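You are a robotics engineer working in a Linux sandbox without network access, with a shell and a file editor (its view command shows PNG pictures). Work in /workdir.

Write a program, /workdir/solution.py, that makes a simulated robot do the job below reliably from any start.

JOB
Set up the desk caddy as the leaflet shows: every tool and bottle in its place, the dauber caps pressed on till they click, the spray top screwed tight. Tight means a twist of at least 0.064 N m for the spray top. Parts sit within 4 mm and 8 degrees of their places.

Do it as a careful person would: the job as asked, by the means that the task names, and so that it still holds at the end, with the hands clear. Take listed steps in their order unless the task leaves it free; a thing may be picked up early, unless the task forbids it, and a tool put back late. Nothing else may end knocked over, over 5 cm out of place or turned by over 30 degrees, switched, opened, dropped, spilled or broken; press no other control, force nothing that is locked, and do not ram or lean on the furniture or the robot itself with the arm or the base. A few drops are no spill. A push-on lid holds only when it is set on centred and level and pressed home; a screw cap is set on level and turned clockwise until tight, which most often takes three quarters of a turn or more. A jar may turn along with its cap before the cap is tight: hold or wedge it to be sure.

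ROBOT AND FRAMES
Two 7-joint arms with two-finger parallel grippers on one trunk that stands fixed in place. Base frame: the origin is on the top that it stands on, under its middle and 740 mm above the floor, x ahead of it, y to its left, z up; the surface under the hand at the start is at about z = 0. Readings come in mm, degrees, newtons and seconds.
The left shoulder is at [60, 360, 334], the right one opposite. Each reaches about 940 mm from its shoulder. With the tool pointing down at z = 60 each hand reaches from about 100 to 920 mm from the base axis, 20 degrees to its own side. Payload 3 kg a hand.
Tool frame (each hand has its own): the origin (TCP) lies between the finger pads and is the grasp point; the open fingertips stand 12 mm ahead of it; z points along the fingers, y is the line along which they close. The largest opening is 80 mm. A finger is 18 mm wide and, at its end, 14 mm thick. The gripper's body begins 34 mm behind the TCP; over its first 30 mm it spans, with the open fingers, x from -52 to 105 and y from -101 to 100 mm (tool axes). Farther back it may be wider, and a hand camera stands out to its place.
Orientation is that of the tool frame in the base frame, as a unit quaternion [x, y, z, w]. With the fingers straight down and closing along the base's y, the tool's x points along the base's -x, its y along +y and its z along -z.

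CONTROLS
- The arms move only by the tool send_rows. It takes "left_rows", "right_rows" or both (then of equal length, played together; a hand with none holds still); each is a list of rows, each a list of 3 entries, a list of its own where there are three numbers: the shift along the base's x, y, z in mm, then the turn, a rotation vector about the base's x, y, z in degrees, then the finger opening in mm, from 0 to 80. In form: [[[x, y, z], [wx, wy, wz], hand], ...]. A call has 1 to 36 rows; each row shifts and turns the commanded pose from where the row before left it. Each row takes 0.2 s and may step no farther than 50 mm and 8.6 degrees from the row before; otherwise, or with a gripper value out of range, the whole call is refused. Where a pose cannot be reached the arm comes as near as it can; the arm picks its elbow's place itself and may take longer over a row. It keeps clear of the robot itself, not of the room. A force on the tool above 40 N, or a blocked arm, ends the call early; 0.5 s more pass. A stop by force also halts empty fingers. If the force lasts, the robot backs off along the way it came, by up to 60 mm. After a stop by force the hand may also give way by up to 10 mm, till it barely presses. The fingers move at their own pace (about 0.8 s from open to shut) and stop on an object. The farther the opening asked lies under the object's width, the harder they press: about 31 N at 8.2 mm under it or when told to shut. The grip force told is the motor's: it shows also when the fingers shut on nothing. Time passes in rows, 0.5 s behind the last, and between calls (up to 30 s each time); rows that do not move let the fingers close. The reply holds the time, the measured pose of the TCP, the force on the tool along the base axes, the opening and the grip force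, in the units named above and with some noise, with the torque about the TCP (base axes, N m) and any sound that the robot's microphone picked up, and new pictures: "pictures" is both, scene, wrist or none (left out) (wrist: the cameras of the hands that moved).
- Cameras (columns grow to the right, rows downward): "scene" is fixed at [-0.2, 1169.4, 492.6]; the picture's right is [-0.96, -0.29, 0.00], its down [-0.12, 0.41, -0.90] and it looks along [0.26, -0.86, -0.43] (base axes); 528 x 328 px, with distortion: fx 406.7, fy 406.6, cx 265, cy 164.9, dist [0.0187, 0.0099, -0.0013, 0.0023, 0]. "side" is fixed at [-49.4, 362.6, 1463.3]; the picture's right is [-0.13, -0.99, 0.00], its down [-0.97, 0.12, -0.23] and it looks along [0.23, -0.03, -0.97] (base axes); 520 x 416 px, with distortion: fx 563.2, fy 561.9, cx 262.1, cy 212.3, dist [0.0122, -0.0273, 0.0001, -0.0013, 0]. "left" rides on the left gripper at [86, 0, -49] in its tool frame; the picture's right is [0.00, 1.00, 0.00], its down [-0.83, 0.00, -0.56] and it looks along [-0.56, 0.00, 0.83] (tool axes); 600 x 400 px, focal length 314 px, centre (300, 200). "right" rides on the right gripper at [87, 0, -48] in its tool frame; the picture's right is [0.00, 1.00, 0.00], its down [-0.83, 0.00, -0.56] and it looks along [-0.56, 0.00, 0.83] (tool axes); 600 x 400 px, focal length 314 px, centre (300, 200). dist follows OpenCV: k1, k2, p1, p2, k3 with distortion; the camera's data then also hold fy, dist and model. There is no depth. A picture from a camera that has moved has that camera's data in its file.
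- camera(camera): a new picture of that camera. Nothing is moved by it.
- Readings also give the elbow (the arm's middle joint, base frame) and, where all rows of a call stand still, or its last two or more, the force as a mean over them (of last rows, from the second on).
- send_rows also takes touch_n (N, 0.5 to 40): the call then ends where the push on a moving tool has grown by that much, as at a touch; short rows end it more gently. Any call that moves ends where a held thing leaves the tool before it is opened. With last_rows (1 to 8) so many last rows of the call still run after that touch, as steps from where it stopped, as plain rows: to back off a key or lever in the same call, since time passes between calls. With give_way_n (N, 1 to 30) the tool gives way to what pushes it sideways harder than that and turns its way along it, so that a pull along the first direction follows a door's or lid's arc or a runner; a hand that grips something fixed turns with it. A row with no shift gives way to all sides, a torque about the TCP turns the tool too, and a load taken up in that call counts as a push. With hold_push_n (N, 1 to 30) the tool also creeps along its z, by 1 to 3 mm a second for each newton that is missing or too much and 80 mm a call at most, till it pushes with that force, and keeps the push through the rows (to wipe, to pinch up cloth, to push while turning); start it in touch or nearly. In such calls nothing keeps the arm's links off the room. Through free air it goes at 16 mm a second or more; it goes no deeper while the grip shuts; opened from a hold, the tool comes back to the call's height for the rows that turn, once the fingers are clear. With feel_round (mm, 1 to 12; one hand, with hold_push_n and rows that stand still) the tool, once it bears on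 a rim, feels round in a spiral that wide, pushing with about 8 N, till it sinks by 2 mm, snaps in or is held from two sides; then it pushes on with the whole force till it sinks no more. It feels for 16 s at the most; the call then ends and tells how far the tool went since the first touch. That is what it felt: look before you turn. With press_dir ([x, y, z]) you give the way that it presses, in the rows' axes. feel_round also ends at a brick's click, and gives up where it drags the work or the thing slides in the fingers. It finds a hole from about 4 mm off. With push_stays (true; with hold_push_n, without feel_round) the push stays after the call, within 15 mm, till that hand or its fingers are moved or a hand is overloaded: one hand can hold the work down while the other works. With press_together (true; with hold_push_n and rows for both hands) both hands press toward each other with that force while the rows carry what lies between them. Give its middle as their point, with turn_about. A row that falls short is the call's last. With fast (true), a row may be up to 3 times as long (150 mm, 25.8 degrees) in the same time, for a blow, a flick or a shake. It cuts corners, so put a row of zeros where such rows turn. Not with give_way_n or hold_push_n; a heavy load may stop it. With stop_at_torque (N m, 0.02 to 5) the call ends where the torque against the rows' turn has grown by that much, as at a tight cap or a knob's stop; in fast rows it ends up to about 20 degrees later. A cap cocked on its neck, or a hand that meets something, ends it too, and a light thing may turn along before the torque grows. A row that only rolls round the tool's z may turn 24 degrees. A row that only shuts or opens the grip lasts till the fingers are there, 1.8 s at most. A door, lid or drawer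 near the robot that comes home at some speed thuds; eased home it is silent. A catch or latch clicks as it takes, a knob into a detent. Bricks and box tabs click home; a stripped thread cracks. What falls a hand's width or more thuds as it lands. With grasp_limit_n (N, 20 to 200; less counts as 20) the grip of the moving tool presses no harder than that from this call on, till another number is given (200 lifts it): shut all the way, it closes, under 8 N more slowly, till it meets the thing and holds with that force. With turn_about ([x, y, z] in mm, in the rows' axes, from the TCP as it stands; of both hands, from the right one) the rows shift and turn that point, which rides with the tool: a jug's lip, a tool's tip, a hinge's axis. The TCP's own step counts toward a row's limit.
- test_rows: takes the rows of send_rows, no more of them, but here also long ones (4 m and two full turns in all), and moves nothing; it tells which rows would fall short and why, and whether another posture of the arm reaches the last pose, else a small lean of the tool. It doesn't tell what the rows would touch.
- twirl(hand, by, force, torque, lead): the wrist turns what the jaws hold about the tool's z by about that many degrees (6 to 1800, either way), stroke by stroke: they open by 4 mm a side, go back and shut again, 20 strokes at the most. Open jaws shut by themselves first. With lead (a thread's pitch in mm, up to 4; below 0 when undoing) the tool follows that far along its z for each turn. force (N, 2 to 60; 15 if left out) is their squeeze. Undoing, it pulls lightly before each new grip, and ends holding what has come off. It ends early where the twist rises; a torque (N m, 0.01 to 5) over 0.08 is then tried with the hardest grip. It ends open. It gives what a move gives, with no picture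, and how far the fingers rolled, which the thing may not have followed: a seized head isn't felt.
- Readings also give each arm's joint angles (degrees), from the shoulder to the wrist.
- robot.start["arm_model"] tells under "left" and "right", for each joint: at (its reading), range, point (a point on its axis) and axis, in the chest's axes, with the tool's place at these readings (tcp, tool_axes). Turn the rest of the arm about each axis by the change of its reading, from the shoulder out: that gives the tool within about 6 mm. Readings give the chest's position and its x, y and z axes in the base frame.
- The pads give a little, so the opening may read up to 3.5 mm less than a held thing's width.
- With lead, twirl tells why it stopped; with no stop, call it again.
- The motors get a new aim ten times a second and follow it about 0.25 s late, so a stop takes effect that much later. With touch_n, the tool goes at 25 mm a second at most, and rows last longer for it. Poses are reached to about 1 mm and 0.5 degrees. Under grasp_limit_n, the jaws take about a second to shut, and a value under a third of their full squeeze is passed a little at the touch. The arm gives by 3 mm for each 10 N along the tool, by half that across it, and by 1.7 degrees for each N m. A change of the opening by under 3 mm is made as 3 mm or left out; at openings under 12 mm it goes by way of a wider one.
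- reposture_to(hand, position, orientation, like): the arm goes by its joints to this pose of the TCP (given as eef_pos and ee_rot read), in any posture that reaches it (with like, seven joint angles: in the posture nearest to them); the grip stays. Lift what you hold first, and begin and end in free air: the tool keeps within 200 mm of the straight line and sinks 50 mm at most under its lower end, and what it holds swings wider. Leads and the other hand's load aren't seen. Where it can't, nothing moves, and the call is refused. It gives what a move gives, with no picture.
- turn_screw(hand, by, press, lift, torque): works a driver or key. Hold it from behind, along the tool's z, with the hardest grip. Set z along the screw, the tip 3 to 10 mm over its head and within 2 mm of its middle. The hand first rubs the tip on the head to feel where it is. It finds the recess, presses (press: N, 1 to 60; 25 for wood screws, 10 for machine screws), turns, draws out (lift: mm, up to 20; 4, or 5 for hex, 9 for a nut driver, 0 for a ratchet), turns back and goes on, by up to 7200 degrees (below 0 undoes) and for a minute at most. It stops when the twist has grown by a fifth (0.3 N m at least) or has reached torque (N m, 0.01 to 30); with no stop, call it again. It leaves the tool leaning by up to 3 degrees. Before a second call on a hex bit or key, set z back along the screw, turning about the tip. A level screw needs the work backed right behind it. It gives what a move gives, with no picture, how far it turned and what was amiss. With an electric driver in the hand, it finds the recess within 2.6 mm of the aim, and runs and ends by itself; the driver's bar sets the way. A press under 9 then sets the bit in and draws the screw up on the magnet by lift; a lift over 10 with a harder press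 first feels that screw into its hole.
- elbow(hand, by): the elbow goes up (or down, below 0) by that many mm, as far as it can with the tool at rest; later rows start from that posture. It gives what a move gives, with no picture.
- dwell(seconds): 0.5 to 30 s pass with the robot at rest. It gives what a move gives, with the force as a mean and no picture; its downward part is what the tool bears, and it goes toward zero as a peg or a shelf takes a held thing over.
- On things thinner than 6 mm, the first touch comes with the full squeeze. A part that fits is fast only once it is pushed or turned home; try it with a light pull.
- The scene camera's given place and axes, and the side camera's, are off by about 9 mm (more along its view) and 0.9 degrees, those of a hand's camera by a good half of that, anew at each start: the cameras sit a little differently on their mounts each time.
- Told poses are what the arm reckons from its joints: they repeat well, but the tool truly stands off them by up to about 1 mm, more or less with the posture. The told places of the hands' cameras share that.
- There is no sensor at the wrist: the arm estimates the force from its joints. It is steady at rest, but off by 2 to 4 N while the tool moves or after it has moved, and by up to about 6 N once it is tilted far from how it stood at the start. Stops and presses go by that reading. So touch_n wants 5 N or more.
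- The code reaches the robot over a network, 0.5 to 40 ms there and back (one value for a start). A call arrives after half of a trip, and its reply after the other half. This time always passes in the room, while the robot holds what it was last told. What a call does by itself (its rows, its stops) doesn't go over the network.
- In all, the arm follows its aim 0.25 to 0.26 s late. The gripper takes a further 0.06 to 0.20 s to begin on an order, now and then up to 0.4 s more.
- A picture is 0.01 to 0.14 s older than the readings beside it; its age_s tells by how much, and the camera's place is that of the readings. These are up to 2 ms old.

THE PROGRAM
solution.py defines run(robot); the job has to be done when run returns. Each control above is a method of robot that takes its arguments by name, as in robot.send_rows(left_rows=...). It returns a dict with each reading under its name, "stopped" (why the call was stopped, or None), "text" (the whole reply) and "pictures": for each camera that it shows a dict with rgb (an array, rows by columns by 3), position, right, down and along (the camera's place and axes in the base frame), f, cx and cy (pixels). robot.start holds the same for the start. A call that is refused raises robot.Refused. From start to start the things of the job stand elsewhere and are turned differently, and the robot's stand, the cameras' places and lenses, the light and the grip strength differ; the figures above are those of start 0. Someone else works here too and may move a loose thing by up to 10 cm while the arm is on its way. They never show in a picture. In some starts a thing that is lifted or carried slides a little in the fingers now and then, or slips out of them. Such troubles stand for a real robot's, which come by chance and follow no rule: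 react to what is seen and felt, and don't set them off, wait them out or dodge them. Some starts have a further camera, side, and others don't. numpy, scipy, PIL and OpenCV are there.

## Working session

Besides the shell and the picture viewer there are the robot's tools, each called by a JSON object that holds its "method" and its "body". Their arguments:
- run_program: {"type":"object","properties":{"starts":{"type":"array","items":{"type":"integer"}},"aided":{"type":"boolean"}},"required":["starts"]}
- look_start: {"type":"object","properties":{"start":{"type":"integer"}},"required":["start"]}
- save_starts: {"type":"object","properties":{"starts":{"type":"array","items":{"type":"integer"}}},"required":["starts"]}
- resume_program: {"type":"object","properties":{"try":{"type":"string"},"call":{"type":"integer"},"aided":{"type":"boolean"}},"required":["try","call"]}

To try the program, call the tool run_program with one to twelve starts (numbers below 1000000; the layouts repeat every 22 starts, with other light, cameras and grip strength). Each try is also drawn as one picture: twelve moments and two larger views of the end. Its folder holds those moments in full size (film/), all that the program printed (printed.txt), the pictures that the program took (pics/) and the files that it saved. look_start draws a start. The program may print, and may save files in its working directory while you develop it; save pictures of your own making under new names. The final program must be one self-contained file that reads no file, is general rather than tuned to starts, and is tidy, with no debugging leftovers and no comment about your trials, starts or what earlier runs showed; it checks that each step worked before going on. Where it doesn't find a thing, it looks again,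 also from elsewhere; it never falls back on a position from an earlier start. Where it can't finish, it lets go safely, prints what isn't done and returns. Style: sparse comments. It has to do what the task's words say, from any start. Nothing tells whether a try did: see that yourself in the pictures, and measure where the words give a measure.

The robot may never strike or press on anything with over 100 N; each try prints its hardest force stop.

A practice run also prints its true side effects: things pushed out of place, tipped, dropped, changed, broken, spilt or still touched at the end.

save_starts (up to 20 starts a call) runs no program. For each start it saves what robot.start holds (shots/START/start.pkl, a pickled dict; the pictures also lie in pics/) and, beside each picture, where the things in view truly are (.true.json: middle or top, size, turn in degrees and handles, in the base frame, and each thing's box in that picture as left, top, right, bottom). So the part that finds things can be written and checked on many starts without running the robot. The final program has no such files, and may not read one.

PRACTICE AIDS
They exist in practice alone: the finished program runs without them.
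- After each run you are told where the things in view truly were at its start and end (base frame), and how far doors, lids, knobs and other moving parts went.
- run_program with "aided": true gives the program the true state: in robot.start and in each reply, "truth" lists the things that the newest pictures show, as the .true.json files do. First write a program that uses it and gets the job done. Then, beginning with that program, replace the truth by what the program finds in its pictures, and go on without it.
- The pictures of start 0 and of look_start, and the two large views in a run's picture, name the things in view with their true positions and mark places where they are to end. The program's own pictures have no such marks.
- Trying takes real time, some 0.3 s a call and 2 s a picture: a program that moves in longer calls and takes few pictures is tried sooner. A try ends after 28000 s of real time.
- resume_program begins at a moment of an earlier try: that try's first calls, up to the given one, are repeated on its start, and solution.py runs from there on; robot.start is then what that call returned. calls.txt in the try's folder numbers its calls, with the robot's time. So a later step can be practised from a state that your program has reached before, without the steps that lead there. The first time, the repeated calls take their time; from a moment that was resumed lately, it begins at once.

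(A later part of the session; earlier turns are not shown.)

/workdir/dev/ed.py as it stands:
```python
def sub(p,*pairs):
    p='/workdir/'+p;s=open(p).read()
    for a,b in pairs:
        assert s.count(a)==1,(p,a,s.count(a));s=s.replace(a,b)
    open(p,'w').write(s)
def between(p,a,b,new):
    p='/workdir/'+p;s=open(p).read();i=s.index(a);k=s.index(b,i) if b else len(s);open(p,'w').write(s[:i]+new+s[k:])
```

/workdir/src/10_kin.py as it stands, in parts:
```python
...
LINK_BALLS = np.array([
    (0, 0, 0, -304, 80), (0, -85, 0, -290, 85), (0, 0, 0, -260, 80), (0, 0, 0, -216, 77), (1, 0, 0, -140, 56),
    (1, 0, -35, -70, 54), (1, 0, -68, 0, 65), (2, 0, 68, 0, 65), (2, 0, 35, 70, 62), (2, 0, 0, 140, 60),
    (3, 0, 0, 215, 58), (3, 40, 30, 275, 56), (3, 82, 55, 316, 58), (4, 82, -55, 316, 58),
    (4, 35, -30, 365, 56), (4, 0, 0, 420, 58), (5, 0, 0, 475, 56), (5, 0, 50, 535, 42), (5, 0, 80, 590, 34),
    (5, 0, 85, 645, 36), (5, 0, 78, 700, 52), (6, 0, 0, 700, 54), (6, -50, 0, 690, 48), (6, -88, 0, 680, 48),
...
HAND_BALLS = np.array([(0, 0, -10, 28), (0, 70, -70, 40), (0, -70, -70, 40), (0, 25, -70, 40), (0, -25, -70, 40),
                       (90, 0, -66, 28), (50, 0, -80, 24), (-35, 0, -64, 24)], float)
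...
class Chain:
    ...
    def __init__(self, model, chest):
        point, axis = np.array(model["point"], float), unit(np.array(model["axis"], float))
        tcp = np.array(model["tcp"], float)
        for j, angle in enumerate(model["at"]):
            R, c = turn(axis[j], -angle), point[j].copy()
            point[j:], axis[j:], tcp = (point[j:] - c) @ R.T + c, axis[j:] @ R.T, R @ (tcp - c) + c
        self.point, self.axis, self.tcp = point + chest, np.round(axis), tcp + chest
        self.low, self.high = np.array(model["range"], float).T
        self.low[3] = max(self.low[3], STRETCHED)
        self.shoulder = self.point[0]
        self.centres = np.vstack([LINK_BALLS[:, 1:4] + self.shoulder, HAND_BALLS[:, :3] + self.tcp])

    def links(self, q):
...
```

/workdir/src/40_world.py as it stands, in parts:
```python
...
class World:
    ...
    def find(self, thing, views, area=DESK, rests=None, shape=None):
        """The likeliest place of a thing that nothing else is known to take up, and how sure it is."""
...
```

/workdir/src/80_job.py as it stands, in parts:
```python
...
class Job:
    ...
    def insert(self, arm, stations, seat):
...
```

View /workdir/view/a.png

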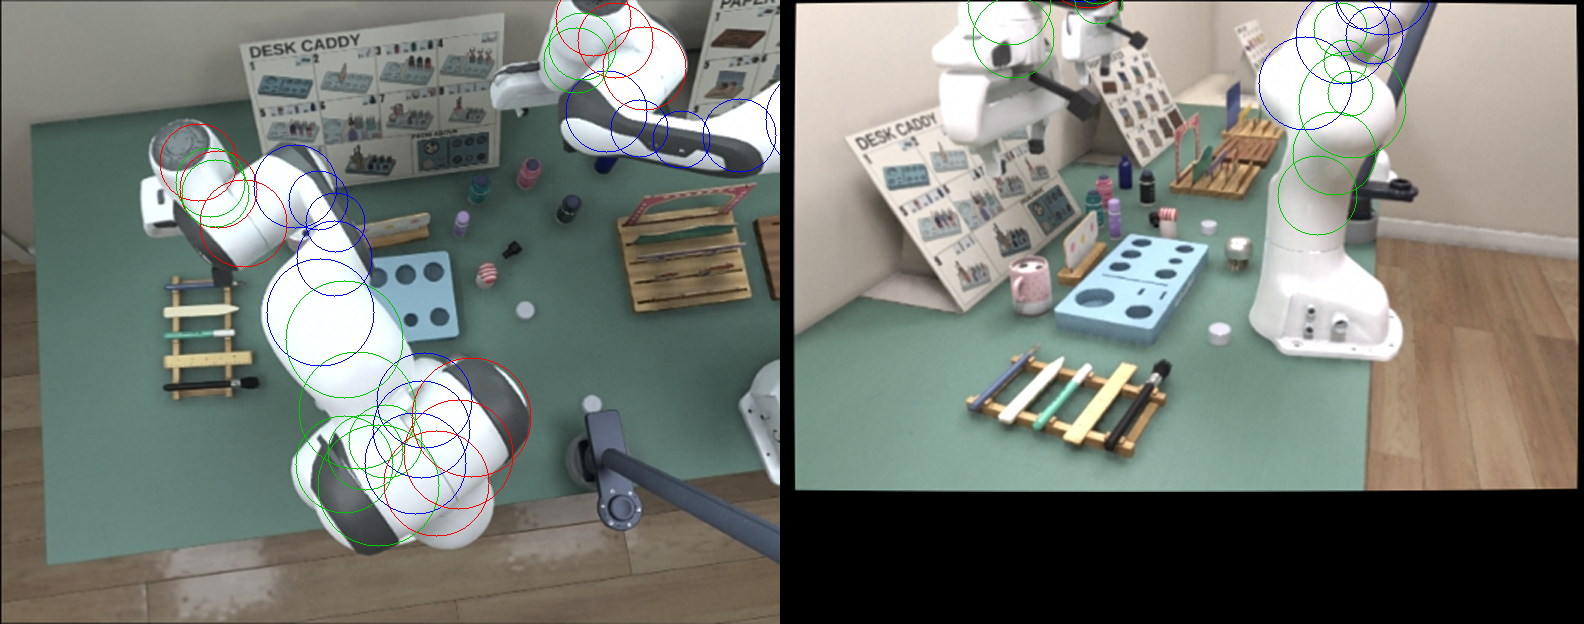

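```bash
cd /workdir && sed -n '/^# ---/,/^LINK_BALLS/p' src/10_kin.py | tail -5 && python - <<'E'
import sys; sys.path.insert(0,'dev')
from ed import *
sub('src/10_kin.py',("""        self.centres = np.vstack([LINK_BALLS[:, 1:4] + self.shoulder, HAND_BALLS[:, :3] + self.tcp])
""","""        mirror = (1, self.axis[0, 2], 1)
        self.centres = np.vstack([LINK_BALLS[:, 1:4] * mirror + self.shoulder, HAND_BALLS[:, :3] + self.tcp])
"""))
E
cat src/60_plan.py
```

```text
# ---------------------------------------------------------------- arm model

# link, centre with all joints at zero (from the shoulder), radius
LINK_BALLS = np.array([
# ---------------------------------------------------------------- planning

Pick = namedtuple("Pick", "cost arm grip stations")

TOOLS = (*CUP_HOLES, "ruler", "creaser")
# heights at which a thing may be gripped, the best first, and headings of the hand
HOLDS = {
    **{name: ((55, 63, 48), (0,)) for name in DAUBERS},
    "spritz bottle": ((51, 57, 80, 75, 42), (0,)), "mister": ((66, 76, 54), (0,)), "scrubber": ((46, 39), (0,)),
    "dome brush": ((38, 32), (0,)), "cap": ((14, 9.5), (0,)), "spray top": ((13.5, 8), (0,)),
    "cup": ((62, 52), (*range(-60, 61, 20), *range(120, 241, 20))), "divider": ((68, 56), (0,)),
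    "glue pen": ((88, 94, 102, 108, 60, 45, 37), (0,)), "detail brush": ((88, 94, 102, 60, 45, 37), (0,)),
    "mop brush": ((88, 94, 104, 116, 70, 50, 37), (0,)), "ruler": ((80, 60, 120, 134, 42, 24), (90, 270, 0, 180)),
    "creaser": ((80, 60, 100, 106, 42, 24), (90, 270, 0, 180)),
}
# how far from upright a thing rights itself when it is let go
RIGHTING = {"spray top": 28, "cap": 28}
# the dome is a ball that squirts out unless the pads have this, its middle, well between them
BELLY = UP * 31
REST_COST, LAY_COST, PASS_COST, PINCH_COST = 12.0, 34.0, 9.0, 15.0
MEETING_GAP, HOVER, FAR_COST = 120, 24, 2.0
BARE = Relief(np.zeros(GRID_SIZE, np.float32))


def make_grip(shape, pose, cost):
    """The grip with the tool at this pose in the thing's frame, or None if the hand doesn't fit round it there."""
    points = pose.inv()(shape.points[::3])
    x, y, z = abs(points[:, 0]), abs(points[:, 1]), points[:, 2]
    pads = (x < 9) & (z > -6) & (z < 12)
    if not pads.any() or within(PALM, points[z < -30], 3).any():
        return None
    width = 2 * y[pads].max()
    touched = shape.points[::3][pads & (2 * y > width - 1.2)]
    if np.ptp(touched[:, 2]) < 4 or (2 * y[(x < 11) & (z < 0)] > width + 2).any():
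        return None
    return grip_at(shape, pose, width, cost)


@cache
def grips_of(kind):
    shape, (heights, spins) = SHAPES[kind], HOLDS[kind]
    shifts = [(0, 0, 0), (0, 4, 1), (0, 8, 3)]
    if shape.height < 40:
        shifts += [(aside, back, price + 4) for _, back, price in shifts for aside in (-5, 5)]
    grips = []
    for (rank, height), spin, lean in product(enumerate(heights), spins, np.arange(-90, 91, 7.5)):
        for aside, back, price in shifts + [(0, 11, 8)] * int(abs(lean) == 90):
            pose = Pose(UP * height, tool_axes(spin, lean)).nudged((aside, 0, -back, 0, 0, 0))
            price += rank / 3 + abs(lean) / (60 if kind in TOOLS else 18) + 1.5 * bool(lean % 15) + (spin % 90 > 0)
            if kind == "dome brush":
                price += 1.5 * np.maximum(0, abs(pose.inv()(BELLY)) - (5, 0, 7)).sum()
            grips.append(make_grip(shape, pose, price))
    grips = sorted(filter(None, grips), key=lambda grip: grip.cost)
    return grips + [grip._replace(pose=CAP_OVER @ grip.pose) for grip in grips if kind == "cap" and grip.pose.R[2, 2] > -0.9]


def spins_of(thing):
    """The turns about its own axis that leave a thing as it was."""
    return rz(np.arange(0, 360, 15.0 if thing.shape.order == 0 else 180.0 if thing.kind == "divider" else 360.0))


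def levelled(thing, pose):
    """The same pose, with a round thing spun so that its x lies level."""
    if thing.shape.order or not 20 < pose.tilt() < 160:
        return pose
    return Pose(pose.p, rz(heading(pose.R[:, 2]) + 90) @ rx(pose.tilt()))


def hover_over(thing, pose, grip):
    """How far the hand has to rise from a grip for its fingertips to be above the thing."""
    return float(np.clip(pose(thing.shape.corners)[:, 2].max() + 20 - pose(grip.pose.p)[2], 20, 60))


def alike(p, R, tool):
    return (norm(p - tool.p) < 20) & ((R * tool.R).sum((-1, -2)) > 2.86)


def ball_gaps(a, b, mine, theirs):
    gaps = norm(a[:, mine, None] - b[:, None, theirs]) - BALL_RADII[mine, None] - BALL_RADII[theirs]
    return gaps.min((1, 2))


def own_gap(balls, relief):
    """The gap between an arm's links and its own base or what stands on the desk."""
    gap = ball_gaps(balls, balls, BALL_LINKS >= 5, BALL_LINKS <= 2) - 12
    for size, margin in ((BALL_RADII < 50, 54), (BALL_RADII >= 50, 66)):
        k = size & (BALL_LINKS >= 4) & ~IN_HAND
        gap = np.minimum(gap, (balls[:, k, 2] - 0.9 * BALL_RADII[k] - relief.height(balls[:, k], margin)).min(1))
    return gap


def hands_fit(one, other, room=14):
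    """Whether two hands can have these grips at once, and come and go."""
    wrists = norm(backed(one.pose, 220).p - backed(other.pose, 220).p)
    if one.pose.R[:, 2] @ other.pose.R[:, 2] < -0.75 or wrists < 300 + 2 * room:
        return False
    for a, b in ((one, other), (other, one)):
        cloud = (a.pose.inv() @ b.pose)(np.vstack([PALM_CLOUD, finger_cloud(b.opening)])[::2])
        if within(np.vstack([PALM, finger_boxes(a.opening)]), cloud, room).any():
            return False
    return True


class Planner:
    def __init__(self, world, arms):
        self.world, self.arms = world, arms
        self.barred = []

    def other(self, arm):
        return next(other for other in self.arms if other is not arm)

    def free_arms(self):
        return [arm for arm in self.arms if not arm.held]

    def room(self, p, R, opening, relief):
        """The price of the narrowest gap between the hand at each pose and what stands around."""
        cost, k = np.full(len(p), np.inf), np.flatnonzero(R[:, 2, 2] < 0.1)
        axes, origin = R.transpose(0, 2, 1).astype(np.float32), p[:, None].astype(np.float32)
        for margin, price in ((2, 8), (4, 3), (8, 1), (14, 0)):
            for cloud, side, above in ((finger_cloud(opening), margin, 0.3 + margin / 20), (PALM_CLOUD, margin + 4, margin + 2)):
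                points = cloud @ axes[k] + origin[k]
                k = k[(points[..., 2] - relief.height(points, side) > above).all(1)]
            cost[k] = price
        return cost

    def gap_between(self, arm, balls, beside, hands_meet=False):
        """The gap to the other arm in this posture."""
        theirs, every = self.other(arm).chain.balls(beside[None]), BALL_LINKS >= 0
        return np.minimum(ball_gaps(balls, theirs, (BALL_LINKS >= 1) & ~IN_HAND, every),
                          ball_gaps(balls, theirs, IN_HAND, ~IN_HAND if hands_meet else every))

    def crowding(self, arm, balls, beside, hands_meet=False):
        gap = self.gap_between(arm, balls, beside, hands_meet)
        return np.where(gap > 18, np.maximum(0, 65 - gap) / 8 + 8 * (gap < 42), np.inf)

    def strain(self, arm, q, relief, beside=None, hands_meet=False):
        """The price of each posture for being near a joint's end, the room or the other arm, parked if not beside it."""
        other, balls = self.other(arm), arm.chain.balls(q)
        slack, gap = arm.chain.slack(q), own_gap(balls, relief)
        cost = self.crowding(arm, balls, other.berth.posture if beside is None else beside, hands_meet)
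        k = np.flatnonzero((cost > FAR_COST) & (beside is None))
        cost[k] = np.minimum(cost[k], FAR_COST + self.crowding(arm, balls[k], other.far_berth.posture))
        cost += np.maximum(0, 20 - slack) / 6 + np.maximum(0, 40 - gap) / 12 + np.maximum(0, 15 - gap) / 2
        cost += abs(q[:, 2]) / 150 + np.maximum(0, abs(q[:, 4]) - 100) / 20
        return np.where((slack > 2) & (gap > 5), cost, np.inf)

    def stations(self, arm, p, R, opening, relief, rise, cost=0.0, beside=None):
        """Those of the tool's poses that the arm can take and rise from, by their index, the best first."""
        cost = cost + self.room(p, R, opening, relief)
        for barred_arm, tool in self.barred:
            cost[(barred_arm is arm) & alike(p, R, tool)] = np.inf
        k = np.flatnonzero(np.isfinite(cost) & (norm(p - 150 * R[:, :, 2] - arm.chain.shoulder) < 830))
        if not len(k):
            return {}
        q, ok = arm.chain.postures(p[k], R[k])
        k, q = np.repeat(k, ok.sum(1)), q[ok]
        if not len(k):
            return {}
        high, ok = arm.chain.solve(q, p[k] + rise * UP, R[k], 5)
        strain = np.maximum(*(self.strain(arm, v, relief, beside) for v in (q, high))) + np.where(ok, 0, np.inf)
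        best = {}
        for i in np.argsort(cost[k] + strain):
            if np.isfinite(strain[i]):
                best.setdefault(k[i], Station(cost[k[i]] + strain[i], Pose(p[k[i]], R[k[i]]), q[i], strain[i]))
        return best

    def stations_for(self, arm, thing, pose, grip, relief, rise, level=False):
        R = pose.R @ spins_of(thing)
        p, R = pose.p + R @ grip.pose.p, R @ grip.pose.R
        cost = np.where(abs(R[:, 2, 1]) > 0.3, np.inf, 6 * abs(R[:, 2, 1])) if level else 0.0
        return list(self.stations(arm, p, R, grip.opening, relief, rise, cost).values())

    def viewpoints(self, arm, target, distances, taken=(), alone=True):
        """Stations from which the hand's camera looks at a point, unlike the views already taken.

        distances: the best and the farthest. If the arm isn't alone, it looks past the other from the side."""
        other, u = self.other(arm), DICE.uniform(-1, 1, (500, 5))
        R = tool_axes(180 * u[:, 0], 28 + 60 * u[:, 1])
        aside = u[:, 2:4] ** 3 * (0.25, 0.4)
        ray = np.einsum("nij,nj->ni", R @ EYE.R, unit(np.c_[aside, np.ones(len(u))]))
        far = np.interp(u[:, 4] ** 2, (0, 1), distances)
        eye, slant = target - far[:, None] * ray, np.degrees(np.arccos(-ray[:, 2]))
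        cost = abs(slant - (0 if alone else 50)) / 25 + (far - distances[0]) / 60 + 4 * norm(aside)
        for view in taken:
            cost += 6 * np.exp(-(norm(ray - unit(target - view.pose.p)) / 0.55) ** 2)
        relief = self.world.relief(other.held)
        cost += 6 * relief.hides(np.tile(target + 15 * UP, (len(u), 1)), eye)
        if not alone:
            offsets = other.chain.balls(other.posture[None])[0] - target
            along = np.clip(-ray @ offsets.T, 0, far[:, None])
            gap = (norm(offsets + along[..., None] * ray[:, None]) - BALL_RADII).min(1)
            cost += np.where(gap > 0, np.maximum(0, 40 - gap) / 10, np.inf)
        relief, beside = Relief(relief.widened[0] + 25), None if alone else other.posture
        return list(self.stations(arm, eye - R @ EYE.p, R, 80, relief, 10, cost, beside).values())

    def press_points(self, arm, top):
        """Stations with the shut fingertips on a point."""
        yaw, lean = (v.ravel() for v in np.meshgrid(np.arange(0, 360, 15.0), (0.0, 15.0, -15.0, 30.0, -30.0)))
        R = tool_axes(yaw, lean)
        p = top - np.einsum("nij,nj->ni", R, np.c_[-9 * np.sign(lean), 0 * lean, 12 + 0 * lean])
        return list(self.stations(arm, p + 3 * UP, R, 0, self.world.relief(), 20, abs(lean) / 4).values())

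    def push_points(self, arm, thing, shift):
        """Stations with the shut fingertips behind a thing, from which they can push it along by this shift."""
        way, points = unit(shift), thing.pose(thing.shape.points[::5])
        points = points[np.argsort(-points[:, 2])]
        ups = 2.5, min(14, np.ptp(points[:, 2]) / 2)
        spin, lean, up = (v.ravel() for v in np.meshgrid(np.arange(0, 360, 30.0), np.arange(-45, 46, 7.5), ups))
        R = tool_axes(heading(way) + spin, lean)
        fingers, p = finger_cloud(0) @ R.transpose(0, 2, 1), thing.centre - 8 * R[:, :, 2]
        p[:, 2] = points[-1, 2] + up - fingers[..., 2].min(1)
        fingers += p[:, None]
        rear = np.interp(3 - fingers[..., 2], -points[:, 2], np.minimum.accumulate(points @ way), left=np.inf)
        p -= way * ((fingers @ way - rear).max(1, keepdims=True) + 6)
        others, cost = self.world.relief(thing), abs(lean) / 15 + 2.0 * (spin % 90 > 0) + up / 10
        cost += np.max([self.room(p + share * shift, R, 0, others) for share in (0.25, 0.5, 0.75)], 0)
        ends = self.stations(arm, p + shift, R, 0, others, 40, cost)
        cost = np.array([ends[k].cost if k in ends else np.inf for k in range(len(p))])
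        return list(self.stations(arm, p, R, 0, self.world.relief(), 40, cost).values())

    def meeting(self, giver, grip, taken, back):
        """Stations in the air for a hand-over, each that far back along its fingers, or None."""
        taker, relief = self.other(giver), self.world.relief(giver.held)
        a, b = grip.pose.R[:, 2], taken.pose.R[:, 2]
        own = np.c_[unit(np.cross(a + b, a - b)), unit(b - a), unit(a + b)]
        u = DICE.uniform(-1, 1, (240, 6))
        R = rz(90 * (giver.side - 1) + 50 * u[:, 0]) @ ry(60 * u[:, 1]) @ rx(25 * u[:, 2]) @ DOWN @ own.T
        p = (430, 0, 290) + (90, 130, 90) * u[:, 3:] - R @ (grip.pose.p + taken.pose.p) / 2
        load = giver.held.shape.points[::60] @ R.transpose(0, 2, 1) + p[:, None]
        cost = np.where((load[..., 2] > relief.height(load, 24) + 50).all(1), u[:, 5], np.inf)
        ends = []
        for arm, tool in ((giver, grip.pose), (taker, taken.pose)):
            ends.append(self.stations(arm, p + R @ tool.p, R @ tool.R, 80, relief, 10, cost))
            cost = np.where(np.isin(np.arange(len(p)), list(ends[0])), 0, np.inf)
        for k in sorted(ends[1], key=lambda k: ends[0][k].cost + ends[1][k].cost)[:20]:
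            pair = []
            for arm, mine, theirs in ((giver, ends[0][k], ends[1][k]), (taker, ends[1][k], ends[0][k])):
                tool = backed(mine.tool, back)
                q, ok = arm.chain.solve(mine.posture[None], tool.p[None], tool.R[None], 8)
                strain = self.strain(arm, np.vstack([mine.posture, q]), relief, theirs.posture, True).max()
                if ok[0] and strain < 4 and not any(x is arm and norm(t.p - tool.p) < 8 for x, t in self.barred):
                    pair.append(Station(0.0, tool, q[0], 0.0))
            if len(pair) == 2:
                return pair
        return None


class Errand:
    """The ways of bringing one thing to its seat: straight, from hand to hand, or with a rest on the desk.

    Without a seat, the thing only goes to a free spot."""

    def __init__(self, planner, thing, seat=None, relief=None):
        self.planner, self.thing, self.seat = planner, thing, seat
        self.relief = relief or planner.world.relief(thing)
        self.grips = grips_of(thing.kind)
        self.known = {}

    def recall(self, key, work):
            self.known[key] = work()

    def seatings(self, arm, grip):
        kind, upright = self.thing.kind, -grip.pose.R[2, 2]
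        askew = (kind == "spray top" and (upright < 0.98 or norm(grip.pose.p[:2]) > 3)) or (kind == "cap" and upright < 0.77)
        if not self.seat or askew:
            return []
        return self.recall((arm.name, grip), lambda: self.planner.stations_for(
            arm, self.thing, self.seat, grip, self.relief, SEATS[self.thing.name].depth + HOVER))

    def seating_cost(self, arm, grip):
        stations = self.seatings(arm, grip)
        return stations[0].cost if stations else np.inf

    def takers(self, arm, relayed=False):
        """The grips that this arm can take the thing over with, to seat it or to hand it back, with their cost."""
        def priced():
            if relayed:
                grips = [grip for grip in self.grips if grip.cost < 3.6 and abs(grip.pose.R[2, 2]) < 0.1]
                costs = [self.passing_cost(arm, grip, False) for grip in grips]
            else:
                grips = [grip for grip in self.grips if grip.cost < 5.5]
                costs = [self.seating_cost(arm, grip) for grip in grips]
            pairs = [(grip.cost + cost, grip) for grip, cost in zip(grips, costs) if np.isfinite(cost)]
            return sorted(pairs, key=lambda pair: pair[0])[:60]

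        return self.recall((arm.name, relayed), priced)

    def passes(self, arm, grip, relays=True):
        """Grips for the other hand to take the thing over with, the best first."""
        for relayed in (False, True)[:1 + relays] if self.seat and self.thing.kind in TOOLS else ():
            for (cost, taker), spin in product(self.takers(self.planner.other(arm), relayed), spins_of(self.thing)[::3]):
                turned = taker._replace(pose=Pose(R=spin) @ taker.pose)
                if hands_fit(grip, turned):
                    yield cost + PASS_COST, turned

    def passing_cost(self, arm, grip, relays=True):
        return next(self.passes(arm, grip, relays), (np.inf,))[0]

    def rest_poses(self):
        """Poses over the origin in which the thing may be put down, with their cost and the pose that it ends in."""
        shape, slant = self.thing.shape, RIGHTING.get(self.thing.kind, 0)
        poses = [(REST_COST if tilt == 0 else LAY_COST, shape.resting(tilt), shape.resting(tilt)) for tilt in shape.rests]
        poses += [(REST_COST + tilt / 10, shape.resting(tilt), shape.resting(0)) for tilt in (slant / 2, slant) if slant]
        poses += [(LAY_COST + 2, shape.resting(105), shape.resting(90))] * (self.thing.kind == "cap")
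        poses += [(cost + 3, pose.raised(15), end) for cost, pose, end in poses if self.thing.kind in TOOLS]
        return [] if self.thing.kind == "divider" else sorted(poses, key=lambda pose: pose[0])

    def rest_choices(self, grip):
        choices = []
        for cost, pose, end in self.rest_poses():
            R = pose.R @ spins_of(self.thing)
            p, R = pose.p + R @ grip.pose.p, R @ grip.pose.R
            room = self.planner.room(p, R, grip.opening, BARE) + np.where(abs(R[:, 2, 1]) > 0.3, np.inf, 0)
            if np.isfinite(room).any():
                choices.append((cost + room.min(), pose, end))
        return sorted(choices, key=lambda choice: choice[0])

    def resting_cost(self, grip):
        return min((choice[0] for choice in self.rest_choices(grip)), default=np.inf)

    def freedom(self):
        """How far each cell of the desk is from the nearest other thing."""
        return cv2.distanceTransform((self.relief.widened[0] == 0).astype(np.uint8), cv2.DIST_L2, 3) * CELL

    def free_spots(self):
        """Places on the desk with room around them, the best first."""
        spots = np.mgrid[160:560:20, -600:800:20, 0:1].reshape(3, -1).T.astype(float)
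        room = self.freedom()[cells(spots)] - self.thing.shape.reach
        way = norm(spots - self.thing.centre * (1, 1, 0)) + norm(spots - self.planner.world["caddy"].pose.p)
        cost = np.where(room > 20, np.maximum(0, 110 - room) / 10 + way / 300 + (spots[:, 1] > 700), np.inf)
        while np.isfinite(cost).any():
            spot = spots[cost.argmin()]
            yield spot
            cost[norm(spots - spot) < 70] = np.inf

    def rest(self, arm, grip):
        """Stations for putting the thing down so that it can go on from there, with its pose then, or None."""
        options = []
        for (_, pose, end), spot in product(self.rest_choices(grip)[:2], islice(self.free_spots(), 10)):
            for yaw in (0,) if pose.tilt() < 1 and not self.thing.shape.order else range(0, 360, 45):
                at = flat_pose(*spot, yaw)
                stations = self.planner.stations_for(arm, self.thing, at @ pose, grip, self.relief, 40, True)
                if stations:
                    options.append((stations[0].cost + len(options) / 6, stations, at @ end))
            if len(options) > 30:
                break
        best = np.inf, None
        for cost, stations, end in sorted(options, key=lambda option: option[0])[:12]:
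            if cost + 2 < best[0]:
                cost += min(self.pick(end, end.tilt() > 20).cost, 200) if self.seat else 0
                best = min(best, (cost, (stations, end)), key=lambda option: option[0])
        return best[1]

    def pick_stations(self, arm, pose, grip):
        if self.thing.kind == "dome brush" and pose.tilt() > 20 and norm(grip.pose.p - BELLY) > 3:
            return []
        return self.planner.stations_for(arm, self.thing, pose, grip, self.relief, hover_over(self.thing, pose, grip), True)

    def pick(self, supposed=None, relays=True):
        """The arm, the grip and the stations with which the best whole way begins, from its pose or a supposed one."""
        pose = levelled(self.thing, supposed or self.thing.pose)
        best, options = Pick(np.inf, None, None, []), []
        for grip, arm in product(self.grips, self.planner.arms if supposed else self.planner.free_arms()):
            cost = grip.cost + 0.7 * arm.parked
            stations = self.pick_stations(arm, pose, grip) if cost < best.cost - 1 else None
            if stations:
                options.append(Pick(cost + stations[0].cost, arm, grip, stations))
                onward = self.seating_cost(arm, grip) if self.seat else self.resting_cost(grip) - REST_COST
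                best = min(best, options[-1]._replace(cost=options[-1].cost + onward), key=lambda pick: pick.cost)
        for option in sorted(options, key=lambda pick: pick.cost)[:60] if relays and self.seat else ():
            if option.cost + PASS_COST + 3 < best.cost:
                onward = min(self.resting_cost(option.grip), self.passing_cost(option.arm, option.grip))
                best = min(best, option._replace(cost=option.cost + onward), key=lambda pick: pick.cost)
        return best

    def reaching_cost(self, enough=np.inf):
        """The cost of the best grip on the thing where it is, or of the first that is good enough."""
        pose, best = levelled(self.thing, self.thing.pose), np.inf
        for grip, arm in product(self.grips, self.planner.arms):
            if best >= enough and grip.cost < best:
                best = min([best, *(grip.cost + station.cost for station in self.pick_stations(arm, pose, grip)[:1])])
        return best

    def pinches(self, u):
        """A pose of the tool round the thing for each row of numbers, as low as the hand gets there, and its cost."""
        thing, R = self.thing, tool_axes(180 * u[:, 0], 60 * u[:, 1]) @ rx(12 * u[:, 2] ** 3)
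        p = thing.centre + 14 * u[:, 3:4] * unit(R[:, :, 0] * (1, 1, 0))
        hand = np.vstack([PALM_CLOUD, finger_cloud(46)]) @ R.transpose(0, 2, 1).astype("f") + p[:, None].astype("f")
        p[:, 2] += np.maximum(0, (self.relief.height(hand, 6) - hand[..., 2]).max(1) + 4.1) + 4 * u[:, 4] ** 4
        x, y, z = np.moveaxis((thing.pose(thing.shape.points[::6]) - p[:, None]) @ R, -1, 0)
        p += R[:, :, 1] * (y.max(1) + y.min(1))[:, None] / 2
        between = np.mean((abs(x) < 9) & (z < 11), axis=1)
        askew = abs(np.sin(2 * np.arccos(R[:, :, 1] @ thing.pose.R[:, 2])))
        return p, R, np.where(between > 0.08, PINCH_COST + np.maximum(0, 0.5 - between) * 40 + 8 * askew, np.inf)

    def pinch(self):
        """A loose grip from any side, enough to lift a small thing out of a corner."""
        best, numbers = Pick(np.inf, None, None, []), {}
        for spread in np.geomspace(0.5, 0.02, 30) if self.thing.shape.height < 40 else ():
            u = DICE.uniform(-1, 1, (800, 5))
            for k, (_, middle) in enumerate(numbers.values()):
                u[k::4] = np.clip(middle + spread * u[k::4], -1, 1)
            p, R, cost = self.pinches(u)
            cost[cost > best.cost] = np.inf
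            for arm in self.planner.free_arms():
                for k, station in islice(self.planner.stations(arm, p, R, 46, self.relief, 30, cost).items(), 1):
                    if station.cost < numbers.get(arm, (np.inf,))[0]:
                        numbers[arm] = station.cost, u[k]
                    if station.cost < best.cost:
                        best = Pick(station.cost, arm, Grip(self.thing.pose.inv() @ station.tool, 25, 46, 0.0, 14), [station])
            if best.cost < PINCH_COST + 3:
                break
        return best

    def shove(self):
        """An arm, its stations and the shift that push the thing to where a hand gets at it, or None."""
        thing, free, options = self.thing, self.freedom(), []
        points = thing.pose(thing.shape.points[::10])
        for way, length in product(rz(np.arange(0, 360, 15.0))[:, :, 0], (40, 80, 120)):
            swept = points + way * np.linspace(8, length + 15, 12)[:, None, None]
            if (swept[..., 2] > self.relief.height(swept) - 1.5).all():
                rolls = norm(np.cross(way, thing.pose.R[:, 2])) * (thing.pose.tilt() > 20 and not thing.shape.order)
                options.append((4 * rolls + length / 40 - min(free[cells(swept[-1])].min(), 60) / 15, length * way))
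        for (_, shift), arm in product(sorted(options, key=lambda option: option[0]), self.planner.free_arms()):
            stations = self.planner.push_points(arm, thing, shift)
            if stations and self.pick(thing.pose.shifted(shift - 7 * unit(shift))).arm:
                return arm, stations, shift
        return None
```

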